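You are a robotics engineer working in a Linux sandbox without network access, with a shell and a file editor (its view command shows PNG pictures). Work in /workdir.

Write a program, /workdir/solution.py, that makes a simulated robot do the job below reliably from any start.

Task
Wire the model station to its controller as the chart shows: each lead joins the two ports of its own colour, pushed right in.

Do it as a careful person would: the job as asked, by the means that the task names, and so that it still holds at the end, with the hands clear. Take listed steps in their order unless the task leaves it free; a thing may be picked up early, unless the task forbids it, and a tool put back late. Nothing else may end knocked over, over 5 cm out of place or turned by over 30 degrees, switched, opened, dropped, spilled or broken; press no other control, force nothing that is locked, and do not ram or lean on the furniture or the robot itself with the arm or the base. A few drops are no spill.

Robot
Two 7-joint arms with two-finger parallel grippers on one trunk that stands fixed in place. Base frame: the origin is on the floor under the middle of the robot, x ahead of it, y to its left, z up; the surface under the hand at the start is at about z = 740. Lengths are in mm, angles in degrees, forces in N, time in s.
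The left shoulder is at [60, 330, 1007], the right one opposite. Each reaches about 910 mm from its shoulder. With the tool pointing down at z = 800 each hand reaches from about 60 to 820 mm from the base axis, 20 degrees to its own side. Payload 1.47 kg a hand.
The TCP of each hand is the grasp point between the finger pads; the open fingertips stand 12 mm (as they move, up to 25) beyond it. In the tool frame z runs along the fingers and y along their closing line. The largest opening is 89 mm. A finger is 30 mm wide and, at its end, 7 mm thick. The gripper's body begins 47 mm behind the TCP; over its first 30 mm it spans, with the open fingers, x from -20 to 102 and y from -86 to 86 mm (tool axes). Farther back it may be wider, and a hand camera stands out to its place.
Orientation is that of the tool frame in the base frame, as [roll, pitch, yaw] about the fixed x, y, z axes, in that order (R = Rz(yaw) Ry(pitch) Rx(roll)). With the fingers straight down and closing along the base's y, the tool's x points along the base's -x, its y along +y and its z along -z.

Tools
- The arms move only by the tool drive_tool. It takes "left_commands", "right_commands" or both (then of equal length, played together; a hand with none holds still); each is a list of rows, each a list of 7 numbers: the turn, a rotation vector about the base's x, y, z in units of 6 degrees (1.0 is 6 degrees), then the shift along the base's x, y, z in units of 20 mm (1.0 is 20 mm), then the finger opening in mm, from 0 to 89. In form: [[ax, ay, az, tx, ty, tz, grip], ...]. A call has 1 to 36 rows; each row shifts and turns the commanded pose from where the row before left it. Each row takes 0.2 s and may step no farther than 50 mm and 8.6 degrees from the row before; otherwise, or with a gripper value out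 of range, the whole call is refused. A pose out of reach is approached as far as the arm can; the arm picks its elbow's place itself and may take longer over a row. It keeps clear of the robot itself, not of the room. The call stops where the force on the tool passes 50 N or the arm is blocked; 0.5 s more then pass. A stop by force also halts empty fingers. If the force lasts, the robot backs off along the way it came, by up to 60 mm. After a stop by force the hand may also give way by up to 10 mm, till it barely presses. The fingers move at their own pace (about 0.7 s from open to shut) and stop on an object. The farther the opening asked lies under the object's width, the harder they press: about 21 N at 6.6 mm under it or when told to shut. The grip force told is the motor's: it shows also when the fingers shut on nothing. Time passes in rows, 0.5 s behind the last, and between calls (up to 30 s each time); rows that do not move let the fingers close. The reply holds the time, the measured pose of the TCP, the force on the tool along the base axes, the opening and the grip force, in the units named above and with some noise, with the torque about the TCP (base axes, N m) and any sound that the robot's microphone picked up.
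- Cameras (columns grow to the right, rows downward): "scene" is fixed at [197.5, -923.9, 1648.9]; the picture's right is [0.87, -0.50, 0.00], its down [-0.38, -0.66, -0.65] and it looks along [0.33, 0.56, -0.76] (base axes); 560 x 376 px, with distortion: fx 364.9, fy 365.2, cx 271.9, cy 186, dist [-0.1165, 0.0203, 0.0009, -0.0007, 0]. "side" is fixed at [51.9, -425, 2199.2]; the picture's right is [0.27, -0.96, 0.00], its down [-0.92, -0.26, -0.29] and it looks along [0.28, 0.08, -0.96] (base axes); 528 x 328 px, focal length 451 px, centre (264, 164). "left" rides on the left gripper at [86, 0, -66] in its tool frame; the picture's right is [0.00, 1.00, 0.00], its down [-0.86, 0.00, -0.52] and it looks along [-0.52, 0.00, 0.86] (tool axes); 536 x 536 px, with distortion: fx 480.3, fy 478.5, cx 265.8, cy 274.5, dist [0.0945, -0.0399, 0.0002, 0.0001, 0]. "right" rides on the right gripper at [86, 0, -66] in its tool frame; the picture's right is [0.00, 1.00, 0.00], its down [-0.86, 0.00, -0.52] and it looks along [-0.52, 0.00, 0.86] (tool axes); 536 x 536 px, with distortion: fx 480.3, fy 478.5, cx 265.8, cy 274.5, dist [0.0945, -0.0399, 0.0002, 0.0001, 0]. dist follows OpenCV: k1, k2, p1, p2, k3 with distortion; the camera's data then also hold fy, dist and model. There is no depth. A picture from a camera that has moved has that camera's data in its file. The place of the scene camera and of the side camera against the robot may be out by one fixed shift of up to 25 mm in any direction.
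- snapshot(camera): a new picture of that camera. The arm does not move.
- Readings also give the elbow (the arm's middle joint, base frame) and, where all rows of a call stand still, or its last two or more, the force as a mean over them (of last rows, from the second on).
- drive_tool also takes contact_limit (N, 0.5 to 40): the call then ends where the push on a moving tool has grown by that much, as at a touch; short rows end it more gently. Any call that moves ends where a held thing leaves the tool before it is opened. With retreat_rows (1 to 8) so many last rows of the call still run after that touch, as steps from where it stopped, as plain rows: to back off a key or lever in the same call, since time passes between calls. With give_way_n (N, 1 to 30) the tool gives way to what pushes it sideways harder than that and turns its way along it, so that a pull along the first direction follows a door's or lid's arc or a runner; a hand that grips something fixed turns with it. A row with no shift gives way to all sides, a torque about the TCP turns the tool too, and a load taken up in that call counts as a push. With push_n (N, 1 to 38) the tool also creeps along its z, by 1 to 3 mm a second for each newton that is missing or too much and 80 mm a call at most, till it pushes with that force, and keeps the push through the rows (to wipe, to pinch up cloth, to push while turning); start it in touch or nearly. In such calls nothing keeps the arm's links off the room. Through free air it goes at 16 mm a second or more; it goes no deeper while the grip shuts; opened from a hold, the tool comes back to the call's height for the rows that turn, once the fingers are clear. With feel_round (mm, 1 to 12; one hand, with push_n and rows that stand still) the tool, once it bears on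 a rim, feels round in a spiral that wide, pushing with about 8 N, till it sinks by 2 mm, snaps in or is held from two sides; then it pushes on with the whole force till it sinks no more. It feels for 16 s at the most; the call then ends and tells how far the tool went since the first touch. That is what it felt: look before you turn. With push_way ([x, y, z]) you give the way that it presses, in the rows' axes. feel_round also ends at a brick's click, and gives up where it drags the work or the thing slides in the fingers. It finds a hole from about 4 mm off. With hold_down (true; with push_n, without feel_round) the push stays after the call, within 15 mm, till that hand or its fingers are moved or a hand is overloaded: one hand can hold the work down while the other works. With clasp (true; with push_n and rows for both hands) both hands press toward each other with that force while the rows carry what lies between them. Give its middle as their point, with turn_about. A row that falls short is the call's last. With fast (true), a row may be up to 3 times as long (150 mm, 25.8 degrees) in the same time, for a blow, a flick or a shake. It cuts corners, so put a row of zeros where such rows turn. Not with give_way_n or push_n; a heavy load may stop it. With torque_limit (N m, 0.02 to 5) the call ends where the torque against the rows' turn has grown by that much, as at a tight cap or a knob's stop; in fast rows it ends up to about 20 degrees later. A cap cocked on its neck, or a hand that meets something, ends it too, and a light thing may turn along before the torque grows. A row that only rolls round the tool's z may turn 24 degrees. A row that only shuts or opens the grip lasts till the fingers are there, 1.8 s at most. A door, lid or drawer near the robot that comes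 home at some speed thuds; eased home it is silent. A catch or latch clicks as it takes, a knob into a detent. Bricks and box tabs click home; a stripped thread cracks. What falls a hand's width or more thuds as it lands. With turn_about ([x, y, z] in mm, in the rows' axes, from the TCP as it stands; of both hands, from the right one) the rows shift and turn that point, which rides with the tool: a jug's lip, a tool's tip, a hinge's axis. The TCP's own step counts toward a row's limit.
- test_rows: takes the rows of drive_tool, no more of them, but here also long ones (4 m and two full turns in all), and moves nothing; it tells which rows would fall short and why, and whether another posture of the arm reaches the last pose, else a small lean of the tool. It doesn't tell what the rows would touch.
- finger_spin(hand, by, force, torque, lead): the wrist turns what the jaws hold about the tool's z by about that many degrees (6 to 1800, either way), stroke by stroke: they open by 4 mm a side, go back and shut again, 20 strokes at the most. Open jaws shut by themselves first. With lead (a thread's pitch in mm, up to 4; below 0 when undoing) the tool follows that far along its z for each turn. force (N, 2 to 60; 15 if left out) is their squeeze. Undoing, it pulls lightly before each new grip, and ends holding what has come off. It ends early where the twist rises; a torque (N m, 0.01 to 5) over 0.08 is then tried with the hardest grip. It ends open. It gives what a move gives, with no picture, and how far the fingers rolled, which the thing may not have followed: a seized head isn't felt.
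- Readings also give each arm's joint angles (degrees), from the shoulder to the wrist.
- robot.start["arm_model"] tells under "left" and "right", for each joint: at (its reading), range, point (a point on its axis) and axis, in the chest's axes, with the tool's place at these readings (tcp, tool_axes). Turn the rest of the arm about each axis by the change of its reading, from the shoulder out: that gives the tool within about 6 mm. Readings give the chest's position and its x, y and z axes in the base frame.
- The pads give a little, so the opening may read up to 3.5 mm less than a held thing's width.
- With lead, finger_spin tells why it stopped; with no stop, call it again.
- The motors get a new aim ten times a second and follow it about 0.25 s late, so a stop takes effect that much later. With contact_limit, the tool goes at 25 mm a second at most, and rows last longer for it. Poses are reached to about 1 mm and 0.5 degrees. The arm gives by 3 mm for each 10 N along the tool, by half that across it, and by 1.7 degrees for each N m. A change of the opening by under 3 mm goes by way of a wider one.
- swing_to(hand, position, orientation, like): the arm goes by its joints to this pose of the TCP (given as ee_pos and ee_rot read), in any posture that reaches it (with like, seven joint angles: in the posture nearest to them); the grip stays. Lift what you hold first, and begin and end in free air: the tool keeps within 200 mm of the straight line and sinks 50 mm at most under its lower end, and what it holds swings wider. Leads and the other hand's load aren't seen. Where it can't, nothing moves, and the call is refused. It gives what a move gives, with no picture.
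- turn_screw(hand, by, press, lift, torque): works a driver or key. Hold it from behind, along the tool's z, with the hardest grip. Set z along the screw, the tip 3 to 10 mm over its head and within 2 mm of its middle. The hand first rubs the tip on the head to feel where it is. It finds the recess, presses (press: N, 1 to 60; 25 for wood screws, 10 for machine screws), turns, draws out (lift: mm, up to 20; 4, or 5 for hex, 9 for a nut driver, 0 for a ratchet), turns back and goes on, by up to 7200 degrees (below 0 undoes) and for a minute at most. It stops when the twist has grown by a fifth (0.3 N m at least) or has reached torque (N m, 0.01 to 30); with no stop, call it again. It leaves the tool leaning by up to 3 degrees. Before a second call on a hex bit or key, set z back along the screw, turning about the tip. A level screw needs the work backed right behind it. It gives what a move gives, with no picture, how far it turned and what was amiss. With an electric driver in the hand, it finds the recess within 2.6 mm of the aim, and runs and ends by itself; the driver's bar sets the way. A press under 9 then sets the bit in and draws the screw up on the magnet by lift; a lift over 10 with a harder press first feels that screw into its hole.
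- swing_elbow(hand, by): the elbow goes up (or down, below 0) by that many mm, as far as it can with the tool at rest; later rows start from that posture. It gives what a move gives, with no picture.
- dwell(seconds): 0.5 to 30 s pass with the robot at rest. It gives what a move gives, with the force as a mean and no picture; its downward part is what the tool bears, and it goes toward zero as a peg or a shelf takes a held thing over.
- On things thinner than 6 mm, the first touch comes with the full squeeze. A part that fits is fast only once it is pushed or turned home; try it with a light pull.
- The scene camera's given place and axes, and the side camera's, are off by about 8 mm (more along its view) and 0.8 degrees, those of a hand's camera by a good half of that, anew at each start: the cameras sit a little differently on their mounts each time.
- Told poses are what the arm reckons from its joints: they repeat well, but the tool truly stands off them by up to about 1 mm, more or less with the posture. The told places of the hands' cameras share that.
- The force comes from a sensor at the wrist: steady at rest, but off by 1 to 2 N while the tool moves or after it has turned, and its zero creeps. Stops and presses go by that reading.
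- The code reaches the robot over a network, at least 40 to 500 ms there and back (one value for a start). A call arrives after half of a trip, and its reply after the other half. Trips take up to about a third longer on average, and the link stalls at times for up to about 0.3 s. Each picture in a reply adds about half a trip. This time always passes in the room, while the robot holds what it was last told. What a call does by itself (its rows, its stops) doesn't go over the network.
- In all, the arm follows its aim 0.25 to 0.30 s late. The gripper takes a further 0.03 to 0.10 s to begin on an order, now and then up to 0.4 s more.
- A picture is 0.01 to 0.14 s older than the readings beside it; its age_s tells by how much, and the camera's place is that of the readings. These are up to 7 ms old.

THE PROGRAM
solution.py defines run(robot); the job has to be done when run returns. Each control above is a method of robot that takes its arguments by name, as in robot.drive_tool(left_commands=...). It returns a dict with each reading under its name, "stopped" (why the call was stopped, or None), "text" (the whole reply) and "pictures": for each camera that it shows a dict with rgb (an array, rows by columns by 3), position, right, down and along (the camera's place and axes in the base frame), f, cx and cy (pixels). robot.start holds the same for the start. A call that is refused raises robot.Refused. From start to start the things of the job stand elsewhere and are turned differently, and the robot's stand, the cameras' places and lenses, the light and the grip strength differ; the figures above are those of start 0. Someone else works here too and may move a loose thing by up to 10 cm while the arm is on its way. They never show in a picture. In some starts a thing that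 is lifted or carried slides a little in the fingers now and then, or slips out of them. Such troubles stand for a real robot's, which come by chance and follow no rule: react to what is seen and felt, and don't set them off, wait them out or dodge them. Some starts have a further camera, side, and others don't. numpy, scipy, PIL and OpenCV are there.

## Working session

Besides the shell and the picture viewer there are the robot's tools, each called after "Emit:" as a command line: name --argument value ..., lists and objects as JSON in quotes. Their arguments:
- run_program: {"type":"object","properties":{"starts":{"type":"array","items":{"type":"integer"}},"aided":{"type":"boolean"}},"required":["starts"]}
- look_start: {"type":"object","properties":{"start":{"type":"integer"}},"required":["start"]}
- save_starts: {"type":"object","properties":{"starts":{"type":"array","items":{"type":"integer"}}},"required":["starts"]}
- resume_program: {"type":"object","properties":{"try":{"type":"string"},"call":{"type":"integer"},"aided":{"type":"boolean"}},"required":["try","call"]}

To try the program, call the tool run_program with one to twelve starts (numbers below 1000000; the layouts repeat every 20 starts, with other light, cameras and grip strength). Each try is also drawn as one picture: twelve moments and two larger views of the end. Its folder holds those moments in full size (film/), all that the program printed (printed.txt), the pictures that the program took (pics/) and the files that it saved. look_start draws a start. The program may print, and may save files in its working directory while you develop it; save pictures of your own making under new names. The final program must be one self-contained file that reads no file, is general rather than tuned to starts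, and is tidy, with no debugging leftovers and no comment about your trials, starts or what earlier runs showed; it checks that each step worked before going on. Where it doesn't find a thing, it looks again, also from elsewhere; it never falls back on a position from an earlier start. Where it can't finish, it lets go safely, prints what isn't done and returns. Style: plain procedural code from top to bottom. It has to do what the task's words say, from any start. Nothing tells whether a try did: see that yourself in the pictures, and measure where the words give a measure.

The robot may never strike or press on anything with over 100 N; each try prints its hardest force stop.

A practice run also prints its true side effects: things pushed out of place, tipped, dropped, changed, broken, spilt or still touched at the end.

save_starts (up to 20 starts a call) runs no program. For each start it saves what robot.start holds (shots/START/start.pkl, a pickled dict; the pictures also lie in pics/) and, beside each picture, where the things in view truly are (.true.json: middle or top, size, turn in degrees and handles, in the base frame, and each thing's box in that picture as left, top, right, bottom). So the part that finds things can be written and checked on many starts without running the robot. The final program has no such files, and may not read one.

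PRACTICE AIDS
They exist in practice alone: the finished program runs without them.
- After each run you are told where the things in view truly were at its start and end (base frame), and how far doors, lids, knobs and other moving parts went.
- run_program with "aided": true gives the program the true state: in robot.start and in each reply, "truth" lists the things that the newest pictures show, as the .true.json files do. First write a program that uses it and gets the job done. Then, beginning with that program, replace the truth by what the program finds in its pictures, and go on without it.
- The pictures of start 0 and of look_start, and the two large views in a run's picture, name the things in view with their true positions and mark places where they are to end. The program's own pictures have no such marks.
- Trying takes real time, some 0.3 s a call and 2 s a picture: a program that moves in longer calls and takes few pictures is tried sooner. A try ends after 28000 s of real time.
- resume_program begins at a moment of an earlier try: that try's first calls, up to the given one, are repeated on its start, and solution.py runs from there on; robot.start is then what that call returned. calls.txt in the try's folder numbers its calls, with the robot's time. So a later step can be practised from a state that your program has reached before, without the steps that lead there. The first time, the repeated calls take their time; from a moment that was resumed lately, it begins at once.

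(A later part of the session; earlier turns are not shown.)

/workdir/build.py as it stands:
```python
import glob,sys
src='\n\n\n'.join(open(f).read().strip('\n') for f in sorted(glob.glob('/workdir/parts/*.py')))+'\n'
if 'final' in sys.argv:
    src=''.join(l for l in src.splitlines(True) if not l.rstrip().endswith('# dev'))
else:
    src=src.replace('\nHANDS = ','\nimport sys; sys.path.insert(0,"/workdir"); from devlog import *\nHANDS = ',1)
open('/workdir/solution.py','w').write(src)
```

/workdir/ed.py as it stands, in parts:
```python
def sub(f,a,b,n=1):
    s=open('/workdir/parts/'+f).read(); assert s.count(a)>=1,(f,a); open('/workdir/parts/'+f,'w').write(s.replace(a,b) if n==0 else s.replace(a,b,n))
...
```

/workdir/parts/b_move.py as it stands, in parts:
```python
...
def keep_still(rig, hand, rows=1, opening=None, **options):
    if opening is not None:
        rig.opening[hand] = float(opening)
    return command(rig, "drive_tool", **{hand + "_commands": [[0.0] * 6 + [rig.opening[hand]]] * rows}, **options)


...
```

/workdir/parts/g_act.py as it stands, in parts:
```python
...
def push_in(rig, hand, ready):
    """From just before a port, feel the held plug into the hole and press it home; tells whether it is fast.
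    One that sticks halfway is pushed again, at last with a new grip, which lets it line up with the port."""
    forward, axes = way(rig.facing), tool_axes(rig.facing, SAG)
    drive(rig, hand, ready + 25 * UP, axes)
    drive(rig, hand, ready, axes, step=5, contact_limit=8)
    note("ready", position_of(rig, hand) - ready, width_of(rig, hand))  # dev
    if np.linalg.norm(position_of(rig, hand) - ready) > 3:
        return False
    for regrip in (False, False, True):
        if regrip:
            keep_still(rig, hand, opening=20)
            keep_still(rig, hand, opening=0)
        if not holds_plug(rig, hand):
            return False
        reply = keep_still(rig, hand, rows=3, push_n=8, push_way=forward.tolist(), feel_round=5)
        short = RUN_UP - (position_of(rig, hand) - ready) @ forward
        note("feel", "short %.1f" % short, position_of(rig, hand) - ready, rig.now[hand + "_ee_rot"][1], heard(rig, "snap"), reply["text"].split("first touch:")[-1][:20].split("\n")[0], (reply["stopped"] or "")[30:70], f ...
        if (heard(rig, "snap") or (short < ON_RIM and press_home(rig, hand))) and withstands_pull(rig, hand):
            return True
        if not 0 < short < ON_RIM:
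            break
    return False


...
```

```bash
cd /workdir && cat parts/a_head.py parts/b_move.py
```

```text
"""Wire a model station to its controller: six leads, twelve plugs, each into the port of its colour."""
from contextlib import suppress
from itertools import product
from types import SimpleNamespace

import cv2
import numpy as np
from scipy import fft, ndimage
from scipy.optimize import linear_sum_assignment
from scipy.sparse.csgraph import dijkstra
from scipy.spatial.distance import cdist
from scipy.spatial.transform import Rotation

HANDS = ("right", "left")
COLOURS = ("red", "black", "yellow", "green", "white", "blue")
TABLE_Z = 740.0
TRAVEL_Z = TABLE_Z + 140
UP = np.array([0.0, 0.0, 1.0])


# ---------------------------------------------------------------- geometry

def turn(axis, degrees):
    return Rotation.from_euler(axis, degrees, degrees=True).as_matrix()


def way(heading):
    """Level unit vector with this heading."""
    return np.array([np.cos(np.radians(heading)), np.sin(np.radians(heading)), 0.0])


def heading_of(vector):
    return float(np.degrees(np.arctan2(vector[1], vector[0])))


def wrap(degrees):
    return (degrees + 180) % 360 - 180


def at_height(place, height):
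    return np.array([place[0], place[1], height])


def tool_axes(heading, tilt=0.0, roll=0.0):
    """Fingers down, camera looking along the heading; tilt swings the fingers toward the heading, roll across it."""
    return turn("z", heading) @ turn("x", roll) @ turn("y", -tilt) @ np.diag([-1.0, 1.0, -1.0])


def robust_fit(misfit, values):
    """Values that make the misfits small, with little weight on misfits well over one."""
    values = np.array(values, float)
    for step in range(12):
        off = misfit(values)
        if step % 6 == 0:
            slope = np.array([misfit(values + nudge) - off for nudge in 0.01 * np.eye(len(values))]).T / 0.01
        weighted = slope.T / np.sqrt(1 + (off / 1.5) ** 2)
        values -= np.linalg.solve(weighted @ slope + 1e-6 * np.eye(len(values)), weighted @ off)
    return values


def correlate(layers, kernels):
    """Every square kernel slid over every layer; the layers wrap round at their borders."""
    height, width = layers.shape[-2:]
    shape = (fft.next_fast_len(height, True), fft.next_fast_len(width, True))
    spectra = fft.rfft2(layers, shape)[None] * np.conj(fft.rfft2(kernels, shape))[:, None]
    half = kernels.shape[-1] // 2
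    return np.roll(fft.irfft2(spectra, shape), (half, half), (2, 3))[..., :height, :width]

# ---------------------------------------------------------------- arms

SIDE = {"right": 1, "left": -1}
OPEN = 89.0


def command(rig, control, **arguments):
    reply = getattr(rig.robot, control)(**arguments)
    rig.now.update(reply)
    return reply


def heard(rig, sound):
    """Whether the microphone picked up this sound during the last call."""
    return any(line.startswith("heard") and sound in line for line in rig.now["text"].splitlines())


def position_of(rig, hand):
    return np.array(rig.now[hand + "_ee_pos"], float)


def axes_of(rig, hand):
    return turn("xyz", rig.now[hand + "_ee_rot"])


def force_on(rig, hand):
    return np.array(rig.now[hand + "_ft_force"], float)


def width_of(rig, hand):
    return rig.now[hand + "_width"]


def shoulder_of(rig, hand):
    return np.array(rig.model[hand]["point"][0])


def arm_pose(rig, hand, angles):
    """The TCP and the tool's axes at these joint angles, and how they change with each angle."""
    model = rig.model[hand]
    pivots, spindles = np.array(model["point"]), np.array(model["axis"])
    turns = Rotation.from_rotvec(spindles * (angles - model["at"])[:, None], degrees=True).as_matrix()
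    axes, origin = np.array(rig.now["chest axes"]).T, np.array(rig.now["chest position"])
    for joint in range(7):
        pivot = pivots[joint].copy()
        pivots[joint], spindles[joint] = origin + axes @ pivot, axes @ spindles[joint]
        axes = axes @ turns[joint]
        origin = pivots[joint] - axes @ pivot
    position = origin + axes @ model["tcp"]
    slope = np.radians(np.hstack([np.cross(spindles, position - pivots), 200 * spindles]).T)
    return position, axes @ np.array(model["tool_axes"]).T, slope


def reach_for(rig, hand, position, wanted, angles, locked):
    """Joint angles for a pose, found from a guess while one joint stays as it is; None if there are none."""
    free = np.arange(7) != locked
    angles = np.array(angles, float)
    for _ in range(30):
        reached, axes, slope = arm_pose(rig, hand, angles)
        off = np.append(position - reached, 200 * Rotation.from_matrix(wanted @ axes.T).as_rotvec())
        if np.linalg.norm(off) < 0.5:
            return angles
        change = np.linalg.solve(slope[:, free].T @ slope[:, free] + 0.001 * np.eye(6), slope[:, free].T @ off)
        angles[free] += change * min(1, 15 / np.abs(change).max())
    return None


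def posture(rig, hand, position, heading, tilt=0.0):
    """Easy joint angles for a pose and their strain, or None. Headings a full turn apart wind the wrist differently.
    The elbow stays upright unless it has to lean to keep the last joint off its stop."""
    model = rig.model[hand]
    low, high = np.array(model["range"]).T
    low[3] = max(low[3], 25)
    bearing = heading_of(position - shoulder_of(rig, hand))
    spin = SIDE[hand] * (bearing - heading + 180)
    if abs(spin) > high[6] + 30:
        return None
    wanted = tool_axes(heading, tilt)
    angles = reach_for(rig, hand, position, wanted, [SIDE[hand] * bearing, 0, 0, 110, 0, 60, spin], 2)
    lean = 0.0 if angles is None else angles[6] - np.clip(angles[6], low[6] + 12, high[6] - 12)
    if lean:
        ahead = 1 if angles[1] > 0 else -1
        twist = ahead * np.degrees(np.arctan2(1.5 * lean, abs(angles[1])))
        guess = angles + [twist, ahead * abs(lean), -twist, 0, lean, 0, -lean]
        angles = reach_for(rig, hand, position, wanted, guess, 6)
    if angles is None or (angles < low + 5).any() or (angles > high - 5).any():
        return None
    excess = (angles - np.clip(angles, low + 18, high - 18))[:6]
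    return SimpleNamespace(angles=angles, strain=3 * (abs(lean) + np.abs(excess).sum()))


def windings(heading):
    return [wrap(heading) + turns for turns in (-360, 0, 360)]


def winding_of(rig, hand):
    """The tool's heading, wound as the wrist is now."""
    bearing = heading_of(position_of(rig, hand) - shoulder_of(rig, hand))
    rough = bearing + 180 - SIDE[hand] * rig.now[hand + "_joint angles"][6]
    return rough + wrap(heading_of(-axes_of(rig, hand)[:, 0]) - rough)


def easiest_winding(rig, hand, position, heading, tilt=0.0):
    """The winding of a heading that this hand takes most easily from where it is, or None."""
    spin = rig.now[hand + "_joint angles"][6]
    options = [(posture(rig, hand, position, wound, tilt), wound) for wound in windings(heading)]
    options = [(found.strain + 0.2 * abs(found.angles[6] - spin), wound) for found, wound in options if found]
    return min(options)[1] if options else None


def drive(rig, hand, position, axes=None, opening=None, step=25.0, **options):
    """Move the tool in a straight line; tells whether it got there without a stop."""
    if opening is not None:
        rig.opening[hand] = float(opening)
    shift = position - position_of(rig, hand)
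    spin = np.zeros(3) if axes is None else Rotation.from_matrix(axes @ axes_of(rig, hand).T).as_rotvec(degrees=True)
    count = int(min(36, 1 + max(np.linalg.norm(shift) / step, np.linalg.norm(spin) / 6)))
    row = [*(spin / count / 6).tolist(), *(shift / count / 20).tolist(), rig.opening[hand]]
    return not command(rig, "drive_tool", **{hand + "_commands": [row] * count}, **options)["stopped"]


def keep_still(rig, hand, rows=1, opening=None, **options):
    if opening is not None:
        rig.opening[hand] = float(opening)
    return command(rig, "drive_tool", **{hand + "_commands": [[0.0] * 6 + [rig.opening[hand]]] * rows}, **options)


def draw(rig, hand, position, turned=0.0, limit=4):
    """Move a hand that holds a lead, leg by leg and as far as the arm goes, and turn it by so much on the way.
    Stops as soon as the cable drags on something; tells whether it stayed slack."""
    start, axes, slack = position_of(rig, hand), axes_of(rig, hand), force_on(rig, hand)
    legs = 1 + int(max(np.linalg.norm(position - start) / 75, abs(turned) / 30))
    for share in np.arange(1, legs + 1) / legs:
        point, wanted = start + share * (position - start), turn("z", share * turned) @ axes
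        if not drive(rig, hand, point, wanted, step=5, contact_limit=limit):
            return False
        if np.linalg.norm(force_on(rig, hand) - slack) > limit:
            return False
        if np.linalg.norm(position_of(rig, hand) - point) > 8 or np.linalg.norm(axes_of(rig, hand) - wanted) > 0.1:
            note("fell short", position_of(rig, hand) - point, np.linalg.norm(axes_of(rig, hand) - wanted))  # dev
            break
    return True


def rise(rig, hand, height):
    position = position_of(rig, hand)
    if position[2] < height - 15:
        drive(rig, hand, at_height(position, height))


def swing_like(rig, hand, position, axes, angles):
    orientation = Rotation.from_matrix(axes).as_euler("xyz", degrees=True)
    command(rig, "swing_to", hand=hand, position=position.tolist(), orientation=orientation.tolist(),
            like=angles.tolist())
    return np.linalg.norm(position_of(rig, hand) - position) < 10


def swing(rig, hand, position, heading, tilt=0.0):
    """Swing through free air to a pose with this winding, in two halves if need be; tells whether it got there."""
    found = posture(rig, hand, position, heading, tilt)
    if not found:
        return False
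    mirrored = wrap(found.angles * [1, -1, 1, 1, 1, 1, 1] + [180, 0, 180, 0, 0, 0, 0])
    twins = [found.angles] + [mirrored] * bool(np.abs(mirrored[:3]).max() < 140)
    twins.sort(key=lambda angles: np.abs(angles - rig.now[hand + "_joint angles"]).sum())
    for angles, in_halves in product(twins, (False, True)):
        with suppress(rig.robot.Refused):
            if in_halves:
                halfway = (angles + rig.now[hand + "_joint angles"]) / 2
                middle, axes, _ = arm_pose(rig, hand, halfway)
                middle[2] = max(middle[2], position[2], position_of(rig, hand)[2])
                swing_like(rig, hand, middle, axes, halfway)
            return swing_like(rig, hand, position, tool_axes(heading, tilt), angles)
    return False


def park(rig, hand):
    """Put an arm away, high up at its own side."""
    place = np.array([250.0, -560.0 * SIDE[hand], TABLE_Z + 340])
    if np.linalg.norm(position_of(rig, hand) - place) > 20:
        rise(rig, hand, TRAVEL_Z)
        swing(rig, hand, place, 30 if hand == "right" else 120)


def take_turn(rig, hand):
    """Make room for one arm to work."""
    park(rig, "left" if hand == "right" else "right")
    rise(rig, hand, TRAVEL_Z)
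```

```bash
cd /workdir && cat parts/f_look.py; cat devlog.py
```

```text
# ---------------------------------------------------------------- looking

CHART_EDGE = 50.0         # the chart stands behind the board, so no farther left than this


def photograph(rig, hand):
    picture = command(rig, "snapshot", camera=hand)["pictures"][hand]
    dev_picture(rig, hand, picture)  # dev
    return picture


def go_look(rig, hand, position, heading, tilt=0.0, winding=None, opening=OPEN):
    """Bring an empty hand to a pose from which to look; tells whether it got there."""
    if winding is None:
        winding = easiest_winding(rig, hand, position, heading, tilt)
    if winding is None:
        return False
    take_turn(rig, hand)
    if abs(width_of(rig, hand) - opening) > 2:
        keep_still(rig, hand, opening=opening)
    return swing(rig, hand, position, winding, tilt)


def picture_ports(rig, hand, stands):
    """Pictures across the table from these places, each with its camera also in the tool's frame."""
    shots = []
    for x, y in stands:
        if go_look(rig, hand, np.array([x, y, TABLE_Z + 240]), 0, 20):
            picture = photograph(rig, hand)
            shots.append((picture, in_tool_frame(picture, position_of(rig, hand), axes_of(rig, hand))))
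    return shots


def sight_fingers(rig, hand, shots):
    """The open fingers as these shots show them, and the error of the camera's mount that they tell."""
    mount = {**shots[0][1], "position": np.mean([local["position"] for _, local in shots], 0)}
    fingers = find_fingers(mount, [picture["rgb"] for picture, _ in shots], width_of(rig, hand))
    return fingers, robust_fit(lambda error: finger_misfit(fingers, error), np.zeros(6))


def survey_ports(rig):
    """Find the twelve ports and calibrate the right hand's camera; tells whether all were found."""
    shots = []
    for x, shift in ((400, 0), (340, 90), (450, -60)):
        shots += picture_ports(rig, "right", [(x, y + shift) for y in (60, -140, -330, -520, -700)])
        if not shots:
            continue
        pictures = [picture for picture, _ in shots]
        fingers, error = sight_fingers(rig, "right", shots)
        distances = x + np.array([100, 145, 190])
        discs = [disc for picture in pictures for disc in spot_discs(make_view(picture, error), distances)]
        places = port_row([disc.place for disc in discs])
        note("survey", len(places), error)  # dev
        if len(places) == 2 * len(COLOURS):
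            rig.errors["right"], places, sightings = fit_ports(pictures, fingers, error, places, 30)
            if all(any(discs) for discs in sightings):
                rig.ports, rig.facing = name_ports(places, sightings), row_heading(places)
                note("ports", rig.errors["right"], rig.facing, {key: port.place.round(1).tolist() for key, port in rig.ports.items()})  # dev
                return True
    return False


def calibrate_left(rig):
    """Calibrate the left hand's camera on its fingers and on the ports."""
    corner = on_board(rig, 0, 0, 0)
    shots = picture_ports(rig, "left", [corner[:2] + shift for shift in ((-110, 110), (-70, 30), (-150, -40))])
    if shots:
        fingers, error = sight_fingers(rig, "left", shots)
        rig.errors["left"] = fit_ports([picture for picture, _ in shots], fingers, error, port_places(rig), 0.3)[0]
        note("left", error, rig.errors["left"])  # dev


def review_ports(rig):
    """Look along the ports again. Follow the board if it has moved, and reopen each port that shows empty."""
    shots = picture_ports(rig, "right", [on_board(rig, -125, left, 0)[:2] for left in (0, -180, -370, -550)])
    distances = port_places(rig)[:, 0].mean() + np.arange(-90, 91, 45)
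    discs = [disc for picture, _ in shots for disc in spot_discs(make_view(picture, rig.errors["right"]), distances)]
    if not discs:
        return
    places = match_ports(list(rig.ports.values()), discs)
    moved = not np.allclose(places, port_places(rig))
    note("review", moved, np.abs(places - port_places(rig)).max(), len(discs))  # dev
    for (key, port), place in zip(rig.ports.items(), places):
        port.place = place
        scores = [disc.score for disc in discs if resembles(disc, port) and np.linalg.norm(disc.place - place) < 8]
        note("   ", key, key in rig.wired, np.round(100 * np.array(scores) / port.score)) if scores else None  # dev
        if scores and min(scores) > 0.9 * port.score:
            rig.wired.discard(key)
    if moved:
        rig.facing, rig.chart_edge = row_heading(places), CHART_EDGE
        measure_chart(rig)


def port_places(rig):
    return np.array([port.place for port in rig.ports.values()])


def on_board(rig, depth, left, height):
    """The place so far behind the ports, left of the leftmost port and over the table."""
    corner = port_places(rig)[0]
    return np.append(corner[:2], TABLE_Z + height) + depth * way(rig.facing) + left * way(rig.facing + 90)


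def board_coordinates(rig, points):
    """How far points lie behind the ports and left of the leftmost port."""
    offsets = np.asarray(points)[..., :2] - on_board(rig, 0, 0, 0)[:2]
    return offsets @ way(rig.facing)[:2], offsets @ way(rig.facing + 90)[:2]


def look_down(rig, hand):
    """What the hand's camera shows of the table from where it is."""
    view = make_view(photograph(rig, hand), rig.errors[hand])
    axes, corner = turn("z", rig.facing), on_board(rig, 0, 0, 0)
    right_end = board_coordinates(rig, port_places(rig))[1].min()
    blinds = finger_blinds(position_of(rig, hand), axes_of(rig, hand), width_of(rig, hand))
    blinds.append(block(corner, axes, (-23, 96), (53, right_end - 53), (0, 14)))
    blinds.append(block(corner, axes, (-2, 85), (31, right_end - 31), (10, 78)))
    blinds += [block(rig.ports[key].place, axes, (-42, 0), (-9, 9), (-8, 8)) for key in rig.wired]
    image, origin = top_picture(view, blinds)
    depth, left = board_coordinates(rig, np.indices(image.shape[:2])[::-1].transpose(1, 2, 0) + origin)
    seen = ~np.isnan(image[..., 0])
    sure = seen & (depth > -260) & (left < 350) & ((depth < -30) | ((left > 60) & (depth < 300)))
    top = read_table(image, origin, np.median(tint_of(image[sure if sure.sum() > 2000 else seen]), 0))
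    dev_top(rig, top)  # dev
    return top


def measure_chart(rig):
    """Find how far to the left the chart behind the board reaches."""
    lefts = np.arange(90, -101, -5)
    band = [[on_board(rig, depth, left, 0) for depth in range(125, 320, 10)] for left in lefts]
    for hand in ("left", "right"):
        if go_look(rig, hand, on_board(rig, 0, 50, 320), rig.facing - 5):
            top = look_down(rig, hand)
            blocked = lefts[value_at(top, top.table, band).min(1) < 0.5]
            rig.chart_edge = min(max(blocked, default=lefts[-1]) + 5, CHART_EDGE)
            note("chart", rig.chart_edge)  # dev
            return


def viewpoints(rig, round_number):
    """Hands, places and headings from which the whole table is seen, a little different in each round."""
    nudge = ((0, 0, 0), (30, 50, -30), (-30, -50, 20))[round_number % 3]
    for hand, place, heading in (("right", (-165, -190, 310), 90), ("left", (0, 245, 340), 0),
                                 ("right", (-165, 20, 310), 90), ("right", (-165, -560, 310), 90),
                                 ("left", (-60, 330, 340), -30), ("right", (-165, -560, 310), -90)):
        yield hand, on_board(rig, *np.add(place, nudge)), rig.facing + heading


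def free_ports(rig, colour):
    return [(box, colour) for box in BOXES if (box, colour) not in rig.wired]


def search(rig, colours, round_number):
    """Look over the table till all loose plugs of one of these leads are seen; in each fourth round, over all of it.
    Gives that lead, the uppermost if there are several; failing that, the one of which most was seen."""
    tops, whole = [], []
    leads = [SimpleNamespace(colour=colour, plugs=[], tops=tops, breaks=0) for colour in colours]
    for hand, position, heading in viewpoints(rig, round_number):
        if not go_look(rig, hand, position, heading):
            continue
        tops.append(look_down(rig, hand))
        for lead in leads:
            lead.breaks = max(lead.breaks, breaks_in(tops[-1], lead.colour))
            lead.plugs += [plug for plug in find_plugs(tops[-1], lead.colour)
                           if all(np.linalg.norm(plug.place - other.place) > 12 for other in lead.plugs)]
            lead.plugs = sorted(lead.plugs, key=lambda plug: -plug.score)[:len(free_ports(rig, lead.colour))]
        note("search", hand, [(lead.colour, lead.breaks, [(*plug.place[:2].round().astype(int).tolist(), int(plug.heading), round(plug.score, 2), plug.state) for plug in lead.plugs]) for lead in leads if lead.plugs])  # dev
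        whole = [lead for lead in leads if len(lead.plugs) == len(free_ports(rig, lead.colour))]
        if whole and round_number % 4 < 3:
            break
    if whole:
        return min(whole, key=lambda lead: (not at_hand(rig, lead),
                                            any(plug.state == BLOCKED for plug in lead.plugs), lead.breaks))
    return max(leads, key=lambda lead: (len(lead.plugs), sum(top.masks[lead.colour].sum() for top in tops)))


def in_front(rig, plug):
    depth, left = board_coordinates(rig, plug.place)
    return depth < -20 and left < 320


def at_hand(rig, lead):
    """Whether all loose plugs of a lead lie in front of the ports and not far from them."""
    return sum(in_front(rig, plug) for plug in lead.plugs) == len(free_ports(rig, lead.colour))


import pickle,numpy as np,cv2,time,os
from types import SimpleNamespace
np.set_printoptions(precision=1,suppress=True,linewidth=250,legacy='1.25')
D=SimpleNamespace(rig=None,n=0,f=None)
PAL=dict(red=(255,0,0),black=(0,0,0),yellow=(255,255,0),green=(0,200,0),white=(255,255,255),blue=(0,0,255))
def dev_begin(rig):
    D.rig=rig; D.f=open('log.txt','w',buffering=1); D.calls=0
    robot=rig.robot
    class P:
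        Refused=robot.Refused
        def __getattr__(s,name):
            def f(**kw):
                D.calls+=1
                try: r=getattr(robot,name)(**kw)
                except robot.Refused as e:
                    note('REFUSED',name,str(e)[:300],{k:np.round(v,0) for k,v in kw.items() if k in('position','like')}); raise
                ex=[l for l in r['text'].split('\n') if l.startswith(('heard','stopped')) or 'short' in l or 'reach' in l]
                if ex and 'feel_round' not in kw: note('   >>',name,[l[:150] for l in ex])
                return r
            return f
    rig.robot=P()
def note(*a):
    if D.f: print('%d|%.0f'%(D.calls,D.rig.now['clock']),*[('%.1f'%x if isinstance(x,float) else x) for x in a],file=D.f)
def dev_picture(rig,hand,picture):
    D.n+=1
    if D.f:
        st={k:v for k,v in vars(rig).items() if k not in('robot','now')}
        st['now']={k:v for k,v in rig.now.items() if k not in('pictures','arm_model')}
        pic={k:v for k,v in picture.items() if k!='rgb'}
        pickle.dump((hand,pic,st),open('s%03d.pkl'%D.calls,'wb'))
        cv2.imwrite('s%03d.png'%D.calls,picture['rgb'][...,::-1])
def paint(top):
    im=np.full(top.seen.shape+(3,),60,np.uint8); im[top.seen]=(120,60,120); im[top.table]=(170,140,110)
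    for c in PAL: im[top.masks[c]]=PAL[c]
    return im
def dev_top(rig,top):
    if D.f: cv2.imwrite('t%03d.png'%D.calls,paint(top)[::-1,:,::-1])
def dev_end(rig):
    note('END',len(rig.wired),rig.tries)
    pickle.dump(({k:p.place for k,p in rig.ports.items()},rig.facing),open('ports.pkl','wb'))

D.drops=set()
def dev_drop(rig,hand,key,keep_still):
    """practice only: open the fingers once in front of chosen ports"""
    if key in D.drops:
        D.drops.discard(key); note('DROP',key); keep_still(rig,hand,opening=24); keep_still(rig,hand,opening=0)

def dev_resume(rig,g):
    """practice only: /workdir/dev_cfg.py may set DROPS, or RESUME=(run,n) and a function body(rig,m)"""
    cfg={}; exec(open('/workdir/dev_cfg.py').read(),cfg); D.drops=set(cfg.get('DROPS',()))
    if not cfg.get('RESUME'): return False
    run,n=cfg['RESUME']; hand,pic,st=pickle.load(open('/workdir/runs/%s/s%03d.pkl'%(run,n),'rb'))
    now={**st.pop('now'),**rig.now}; vars(rig).update(st); rig.now=now; D.calls=n
    rig.tries=dict.fromkeys(rig.tries,0)
    cfg['body'](rig,SimpleNamespace(**g)); dev_end(rig); print(sorted(rig.wired)); return True

def dev_scene(rig):
    r=rig.robot.snapshot(camera='scene')
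    cv2.imwrite('c%03d.png'%D.calls,r['pictures']['scene']['rgb'][...,::-1])
```

```bash
cd /workdir && export OPENBLAS_NUM_THREADS=1 && python3 - <<'E'
from ed import *
sub('g_act.py','reply = keep_still(rig, hand, rows=3, push_n=8','keep_still(rig, hand, rows=3, push_n=8')
sub('g_act.py','reply["text"].split("first touch:")[-1][:20].split("\\n")[0], (reply["stopped"] or "")[30:70]','rig.now["text"].split("first touch:")[-1][:20].split("\\n")[0], (rig.now["stopped"] or "")[30:70]')
E
cat t_n.py; cat dev_cfg.py; python3 build.py; python3 -c "import solution"
```

```text
import sys,glob,re,pickle,numpy as np,dev
m=dev.load()
from types import SimpleNamespace as NS
for run in sys.argv[1:]:
    rig,h,p=dev.state(run,int(sorted(glob.glob(run+'/s*.pkl'))[-1][-7:-4]))
    out=[]
    for depth in (-115,-165,-215):
        for left in (150,190,230):
            r=[]
            for hd in (0,180):
                path=[m.on_board(rig,depth,left+s,z) for s,z in ((120,530),(40,300),(-80,300),(-300,35),(-300,180))]
                r.append(m.strain_along(rig,'left',path,rig.facing+hd))
            out.append('%d/%d:%s'%(depth,left,','.join('%.0f'%x for x in r)))
    print(run,m.on_board(rig,0,0,0).round(),' '.join(out))
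import os,re
start=int(re.search(r'start(\d+)',os.getcwd()).group(1))
RESUME=None
DROPS=[('station','white'),('controller','yellow'),('station','black')] if 1000<=start<2000 else []
```

Emit:
run_program --starts '[108,188,141,115,104,107,110,119]'

```text
start 108: the program ran to its end; ended at 1450 s after 668 calls; force stops 0; side effects: none; picture: runs/022_start108/film.png
truly, at the start (base frame, mm): yellow lead middle [624.0, 76.0, 744.0]; yellow plug middle [763.0, 19.0, 746.0], turned 60.0 degrees; yellow plug middle [744.0, -15.0, 746.0], turned 60.0 degrees; red lead middle [230.0, -235.0, 742.0]; red plug middle [216.0, -85.0, 746.0], turned 173.0 degrees; red plug middle [256.0, -89.0, 746.0], turned 173.0 degrees; blue lead middle [336.0, -240.0, 744.0]; blue plug middle [303.0, -94.0, 746.0], turned -178.0 degrees; blue plug middle [342.0, -92.0, 746.0], turned -178.0 degrees; white lead middle [399.0, -181.0, 742.0]; white plug middle [387.0, -30.0, 746.0], turned 171.0 degrees; white plug middle [426.0, -36.0, 746.0], turned 171.0 degrees; black lead middle [585.0, 73.0, 744.0]; black plug middle [727.0, 123.0, 746.0], turned 99.0 degrees; black plug middle [734.0, 84.0, 746.0], turned 99.0 degrees; green lead middle [686.0, 69.0, 744.0]
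truly, at the end (base frame, mm): yellow lead middle [408.0, -487.0, 763.0]; yellow plug middle [501.0, -305.0, 781.0], turned -88.0 degrees; yellow plug middle [508.0, -671.0, 781.0], turned 93.0 degrees; red lead middle [391.0, -405.0, 754.0]; red plug middle [506.0, -579.0, 781.0], turned -45.0 degrees; red plug middle [498.0, -213.0, 781.0], turned 90.0 degrees; blue lead middle [415.0, -581.0, 754.0]; blue plug middle [510.0, -717.0, 781.0], turned -89.0 degrees; blue plug middle [503.0, -443.0, 781.0], turned 88.0 degrees; white lead middle [445.0, -560.0, 762.0]; white plug middle [511.0, -763.0, 781.0], turned -90.0 degrees; white plug middle [502.0, -397.0, 781.0], turned 92.0 degrees; black lead middle [410.0, -368.0, 757.0]; black plug middle [505.0, -533.0, 781.0], turned 92.0 degrees; black plug middle [500.0, -259.0, 781.0], turned 92.0 degrees; green lead middle [397.0, -492.0, 761.0]
All six leads are plugged in.

start 188: the program ran to its end; ended at 952 s after 457 calls; force stops 0; side effects: none; picture: runs/022_start188/film.png
truly, at the start (base frame, mm): yellow lead middle [624.0, 76.0, 744.0]; yellow plug middle [763.0, 19.0, 746.0], turned 60.0 degrees; yellow plug middle [744.0, -15.0, 746.0], turned 60.0 degrees; red lead middle [230.0, -235.0, 742.0]; red plug middle [216.0, -85.0, 746.0], turned 173.0 degrees; red plug middle [256.0, -89.0, 746.0], turned 173.0 degrees; blue lead middle [336.0, -240.0, 744.0]; blue plug middle [303.0, -94.0, 746.0], turned -178.0 degrees; blue plug middle [342.0, -92.0, 746.0], turned -178.0 degrees; white lead middle [399.0, -181.0, 742.0]; white plug middle [387.0, -30.0, 746.0], turned 171.0 degrees; white plug middle [426.0, -36.0, 746.0], turned 171.0 degrees; black lead middle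 [585.0, 73.0, 744.0]; black plug middle [727.0, 123.0, 746.0], turned 99.0 degrees; black plug middle [734.0, 84.0, 746.0], turned 99.0 degrees; green lead middle [686.0, 69.0, 744.0]
truly, at the end (base frame, mm): yellow lead middle [399.0, -482.0, 764.0]; yellow plug middle [500.0, -305.0, 781.0], turned -91.0 degrees; yellow plug middle [509.0, -671.0, 781.0], turned 94.0 degrees; red lead middle [414.0, -404.0, 767.0]; red plug middle [506.0, -579.0, 781.0], turned -75.0 degrees; red plug middle [497.0, -213.0, 781.0], turned 90.0 degrees; blue lead middle [393.0, -577.0, 770.0]; blue plug middle [510.0, -717.0, 781.0], turned 88.0 degrees; blue plug middle [503.0, -443.0, 781.0], turned 90.0 degrees; white lead middle [445.0, -558.0, 766.0]; white plug middle [510.0, -763.0, 781.0], turned -89.0 degrees; white plug middle [502.0, -397.0, 781.0], turned 92.0 degrees; black lead middle [396.0, -387.0, 758.0]; black plug middle [506.0, -533.0, 781.0], turned 64.0 degrees; black plug middle [499.0, -259.0, 781.0], turned 91.0 degrees; green lead middle [413.0, -458.0, 771.0]
All six leads are plugged in.

start 141: the program ran to its end; ended at 1092 s after 469 calls; force stops 0; side effects: none; picture: runs/022_start141/film.png
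truly, at the start (base frame, mm): yellow lead middle [592.0, 200.0, 742.0]; yellow plug middle [743.0, 187.0, 746.0], turned 72.0 degrees; yellow plug middle [731.0, 149.0, 746.0], turned 73.0 degrees; red lead middle [255.0, -91.0, 744.0]; red plug middle [225.0, 58.0, 746.0], turned 179.0 degrees; red plug middle [265.0, 57.0, 746.0], turned 179.0 degrees; blue lead middle [333.0, -84.0, 743.0]; blue plug middle [309.0, 65.0, 746.0], turned 177.0 degrees; blue plug middle [349.0, 63.0, 746.0], turned 177.0 degrees; white lead middle [350.0, -32.0, 743.0]; white plug middle [392.0, 113.0, 746.0], turned 154.0 degrees; white plug middle [428.0, 95.0, 746.0], turned 154.0 degrees; black lead middle [656.0, 392.0, 740.0]; black plug middle [800.0, 350.0, 746.0], turned 64.0 degrees; black plug middle [783.0, 314.0, 746.0], turned 64.0 degrees; green lead middle [750.0, 136.0, 742.0]
truly, at the end (base frame, mm): yellow lead middle [399.0, -252.0, 768.0]; yellow plug middle [498.0, -75.0, 781.0], turned -93.0 degrees; yellow plug middle [493.0, -441.0, 781.0], turned -101.0 degrees; red lead middle [411.0, -184.0, 765.0]; red plug middle [495.0, -349.0, 781.0], turned 84.0 degrees; red plug middle [500.0, 17.0, 781.0], turned 88.0 degrees; blue lead middle [414.0, -335.0, 759.0]; blue plug middle [496.0, -213.0, 781.0], turned 89.0 degrees; blue plug middle [491.0, -486.0, 781.0], turned 88.0 degrees; white lead middle [435.0, -343.0, 763.0]; white plug middle [490.0, -533.0, 781.0], turned 87.0 degrees; white plug middle [497.0, -167.0, 781.0], turned 88.0 degrees; black lead middle [395.0, -166.0, 759.0]; black plug middle [499.0, -29.0, 781.0], turned -92.0 degrees; black plug middle [494.0, -303.0, 781.0], turned -96.0 degrees; green lead middle [389.0, -242.0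, 770.0]
All six leads are plugged in.

start 115: the program ran to its end; ended at 1179 s after 507 calls; force stops 0; side effects: none; picture: runs/022_start115/film.png
truly, at the start (base frame, mm): yellow lead middle [626.0, 54.0, 745.0]; yellow plug middle [733.0, 161.0, 746.0], turned 123.0 degrees; yellow plug middle [755.0, 128.0, 746.0], turned 123.0 degrees; red lead middle [266.0, -50.0, 743.0]; red plug middle [227.0, 96.0, 746.0], turned -177.0 degrees; red plug middle [267.0, 98.0, 746.0], turned -177.0 degrees; blue lead middle [345.0, -56.0, 743.0]; blue plug middle [304.0, 89.0, 746.0], turned -177.0 degrees; blue plug middle [344.0, 92.0, 746.0], turned -177.0 degrees; white lead middle [406.0, -59.0, 742.0]; white plug middle [378.0, 89.0, 746.0], turned 178.0 degrees; white plug middle [418.0, 88.0, 746.0], turned 178.0 degrees; black lead middle [632.0, 343.0, 742.0]; black plug middle [777.0, 386.0, 746.0], turned 94.0 degrees; black plug middle [780.0, 346.0, 746.0], turned 94.0 degrees; green lead middle [745.0, 197.0, 746.0]
truly, at the end (base frame, mm): yellow lead middle [403.0, -332.0, 771.0]; yellow plug middle [509.0, -157.0, 781.0], turned -91.0 degrees; yellow plug middle [503.0, -523.0, 781.0], turned -95.0 degrees; red lead middle [430.0, -253.0, 767.0]; red plug middle [504.0, -431.0, 781.0], turned 79.0 degrees; blue lead middle [444.0, -385.0, 769.0]; blue plug middle [502.0, -568.0, 781.0], turned -91.0 degrees; blue plug middle [507.0, -295.0, 781.0], turned 87.0 degrees; white lead middle [412.0, -406.0, 754.0]; white plug middle [501.0, -614.0, 781.0], turned 89.0 degrees; white plug middle [508.0, -249.0, 781.0], turned 90.0 degrees; black lead middle [399.0, -247.0, 756.0]; black plug middle [505.0, -385.0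, 781.0], turned -87.0 degrees; black plug middle [510.0, -111.0, 781.0], turned 87.0 degrees; green lead middle [399.0, -328.0, 758.0]; green plug middle [502.0, -477.0, 781.0], turned 87.0 degrees
All six leads are plugged in.

start 104: the program ran to its end; ended at 1018 s after 440 calls; force stops 0; side effects: none; picture: runs/022_start104/film.png
truly, at the start (base frame, mm): yellow lead middle [583.0, -10.0, 743.0]; yellow plug middle [734.0, -19.0, 746.0], turned 74.0 degrees; yellow plug middle [723.0, -57.0, 746.0], turned 74.0 degrees; red lead middle [320.0, -125.0, 745.0]; red plug middle [230.0, -5.0, 746.0], turned -154.0 degrees; red plug middle [266.0, 13.0, 746.0], turned -154.0 degrees; blue lead middle [341.0, -134.0, 744.0]; blue plug middle [308.0, 13.0, 746.0], turned -180.0 degrees; blue plug middle [348.0, 13.0, 746.0], turned -180.0 degrees; white lead middle [417.0, -150.0, 742.0]; white plug middle [389.0, -2.0, 746.0], turned 178.0 degrees; white plug middle [429.0, -3.0, 746.0], turned 178.0 degrees; black lead middle [692.0, 265.0, 742.0]; black plug middle [842.0, 282.0, 746.0], turned 84.0 degrees; black plug middle [838.0, 242.0, 746.0], turned 84.0 degrees; green lead middle [670.0, 58.0, 743.0]
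truly, at the end (base frame, mm): yellow lead middle [388.0, -393.0, 765.0]; yellow plug middle [496.0, -218.0, 781.0], turned -93.0 degrees; yellow plug middle [491.0, -584.0, 781.0], turned 93.0 degrees; red lead middle [419.0, -311.0, 770.0]; red plug middle [493.0, -492.0, 781.0], turned 88.0 degrees; red plug middle [497.0, -126.0, 781.0], turned 88.0 degrees; blue lead middle [398.0, -493.0, 756.0]; blue plug middle [492.0, -630.0, 781.0], turned -91.0 degrees; blue plug middle [494.0, -356.0, 781.0], turned 88.0 degrees; white lead middle [401.0, -467.0, 754.0]; white plug middle [490.0, -676.0, 781.0], turned 83.0 degrees; white plug middle [495.0, -310.0, 781.0], turned 89.0 degrees; black lead middle [392.0, -314.0, 769.0]; black plug middle [497.0, -172.0, 781.0], turned -92.0 degrees; black plug middle [493.0, -446.0, 781.0], turned -170.0 degrees; green lead middle [376.0, -390.0, 767.0]
All six leads are plugged in.

start 107: the program ran to its end; ended at 963 s after 460 calls; force stops 0; side effects: none; picture: runs/022_start107/film.png
truly, at the start (base frame, mm): yellow lead middle [726.0, -16.0, 742.0]; yellow plug middle [845.0, 76.0, 746.0], turned 115.0 degrees; yellow plug middle [862.0, 40.0, 746.0], turned 115.0 degrees; red lead middle [296.0, -197.0, 744.0]; red plug middle [236.0, -59.0, 746.0], turned -165.0 degrees; red plug middle [274.0, -48.0, 746.0], turned -165.0 degrees; blue lead middle [327.0, -188.0, 743.0]; blue plug middle [310.0, -38.0, 746.0], turned 178.0 degrees; blue plug middle [350.0, -39.0, 746.0], turned 178.0 degrees; white lead middle [380.0, -123.0, 743.0]; white plug middle [434.0, 18.0, 746.0], turned 150.0 degrees; white plug middle [469.0, -1.0, 746.0], turned 150.0 degrees; black lead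 middle [592.0, 175.0, 742.0]; black plug middle [735.0, 223.0, 746.0], turned 96.0 degrees; black plug middle [739.0, 184.0, 746.0], turned 96.0 degrees; green lead middle [688.0, 153.0, 743.0]
truly, at the end (base frame, mm): yellow lead middle [414.0, -412.0, 768.0]; yellow plug middle [509.0, -234.0, 781.0], turned -91.0 degrees; yellow plug middle [513.0, -600.0, 781.0], turned 93.0 degrees; red lead middle [450.0, -352.0, 768.0]; red plug middle [512.0, -508.0, 781.0], turned -78.0 degrees; red plug middle [508.0, -143.0, 781.0], turned 91.0 degrees; blue lead middle [459.0, -445.0, 762.0]; blue plug middle [514.0, -646.0, 781.0], turned 90.0 degrees; blue plug middle [511.0, -372.0, 781.0], turned 90.0 degrees; white lead middle [448.0, -476.0, 770.0]; white plug middle [515.0, -691.0, 781.0], turned 89.0 degrees; white plug middle [510.0, -326.0, 781.0], turned 91.0 degrees; black lead middle [403.0, -326.0, 762.0]; black plug middle [511.0, -462.0, 781.0], turned 91.0 degrees; black plug middle [508.0, -188.0, 781.0], turned 89.0 degrees; green lead middle [394.0, -407.0, 772.0]
All six leads are plugged in.

start 110: the program ran to its end; ended at 1045 s after 460 calls; force stops 0; side effects: none; picture: runs/022_start110/film.png
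truly, at the start (base frame, mm): yellow lead middle [698.0, 3.0, 742.0]; yellow plug middle [849.0, 4.0, 746.0], turned 78.0 degrees; yellow plug middle [841.0, -35.0, 746.0], turned 78.0 degrees; red lead middle [230.0, -193.0, 742.0]; red plug middle [223.0, -43.0, 746.0], turned 170.0 degrees; red plug middle [262.0, -49.0, 746.0], turned 170.0 degrees; blue lead middle [334.0, -198.0, 743.0]; blue plug middle [306.0, -50.0, 746.0], turned 178.0 degrees; blue plug middle [346.0, -51.0, 746.0], turned 178.0 degrees; white lead middle [373.0, -185.0, 743.0]; white plug middle [391.0, -36.0, 746.0], turned 161.0 degrees; white plug middle [429.0, -48.0, 746.0], turned 162.0 degrees; black lead middle [780.0, 319.0, 717.0]; black plug middle [904.0, 257.0, 746.0], turned -125.0 degrees; black plug middle [879.0, 224.0, 746.0], turned 52.0 degrees; green lead middle [604.0, 88.0, 742.0]
truly, at the end (base frame, mm): yellow lead middle [403.0, -425.0, 767.0]; yellow plug middle [497.0, -244.0, 781.0], turned -91.0 degrees; yellow plug middle [506.0, -610.0, 781.0], turned 96.0 degrees; red lead middle [416.0, -348.0, 775.0]; red plug middle [503.0, -518.0, 781.0], turned 84.0 degrees; red plug middle [495.0, -152.0, 781.0], turned 89.0 degrees; blue lead middle [439.0, -513.0, 773.0]; blue plug middle [506.0, -656.0, 781.0], turned 104.0 degrees; blue plug middle [500.0, -382.0, 781.0], turned -92.0 degrees; white lead middle [453.0, -505.0, 765.0]; white plug middle [508.0, -702.0, 781.0], turned -80.0 degrees; white plug middle [499.0, -336.0, 781.0], turned 92.0 degrees; black lead middle [420.0, -312.0, 768.0]; black plug middle [496.0, -198.0, 781.0], turned -89.0 degrees; black plug middle [503.0, -472.0, 781.0], turned -89.0 degrees; green lead middle [389.0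, -419.0, 776.0]
All six leads are plugged in.

start 119: the program ran to its end; ended at 1102 s after 488 calls; force stops 0; side effects: none; picture: runs/022_start119/film.png
truly, at the start (base frame, mm): yellow lead middle [728.0, 258.0, 742.0]; yellow plug middle [877.0, 284.0, 746.0], turned 87.0 degrees; yellow plug middle [875.0, 244.0, 746.0], turned 87.0 degrees; red lead middle [258.0, 39.0, 742.0]; red plug middle [232.0, 188.0, 746.0], turned 177.0 degrees; red plug middle [272.0, 186.0, 746.0], turned 177.0 degrees; blue lead middle [347.0, 37.0, 742.0]; blue plug middle [310.0, 183.0, 746.0], turned -179.0 degrees; blue plug middle [350.0, 184.0, 746.0], turned -179.0 degrees; white lead middle [439.0, 17.0, 742.0]; white plug middle [395.0, 161.0, 746.0], turned -176.0 degrees; white plug middle [434.0, 164.0, 746.0], turned -176.0 degrees; black lead middle [689.0, 500.0, 738.0]; black plug middle [834.0, 465.0, 746.0], turned -111.0 degrees; black plug middle [818.0, 427.0, 746.0], turned 68.0 degrees; green lead middle [745.0, 329.0, 744.0]
truly, at the end (base frame, mm): yellow lead middle [409.0, -193.0, 766.0]; yellow plug middle [499.0, -378.0, 781.0], turned -86.0 degrees; yellow plug middle [506.0, -12.0, 781.0], turned 88.0 degrees; red lead middle [429.0, -109.0, 759.0]; red plug middle [501.0, -286.0, 781.0], turned -85.0 degrees; red plug middle [508.0, 80.0, 781.0], turned 88.0 degrees; blue lead middle [390.0, -252.0, 752.0]; blue plug middle [503.0, -150.0, 781.0], turned 81.0 degrees; blue plug middle [498.0, -424.0, 781.0], turned -96.0 degrees; white lead middle [409.0, -284.0, 755.0]; white plug middle [498.0, -470.0, 781.0], turned 89.0 degrees; white plug middle [504.0, -104.0, 781.0], turned 90.0 degrees; black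 lead middle [401.0, -100.0, 761.0]; black plug middle [506.0, 34.0, 781.0], turned -92.0 degrees; black plug middle [502.0, -240.0, 781.0], turned -93.0 degrees; green lead middle [400.0, -178.0, 769.0]
All six leads are plugged in.
```

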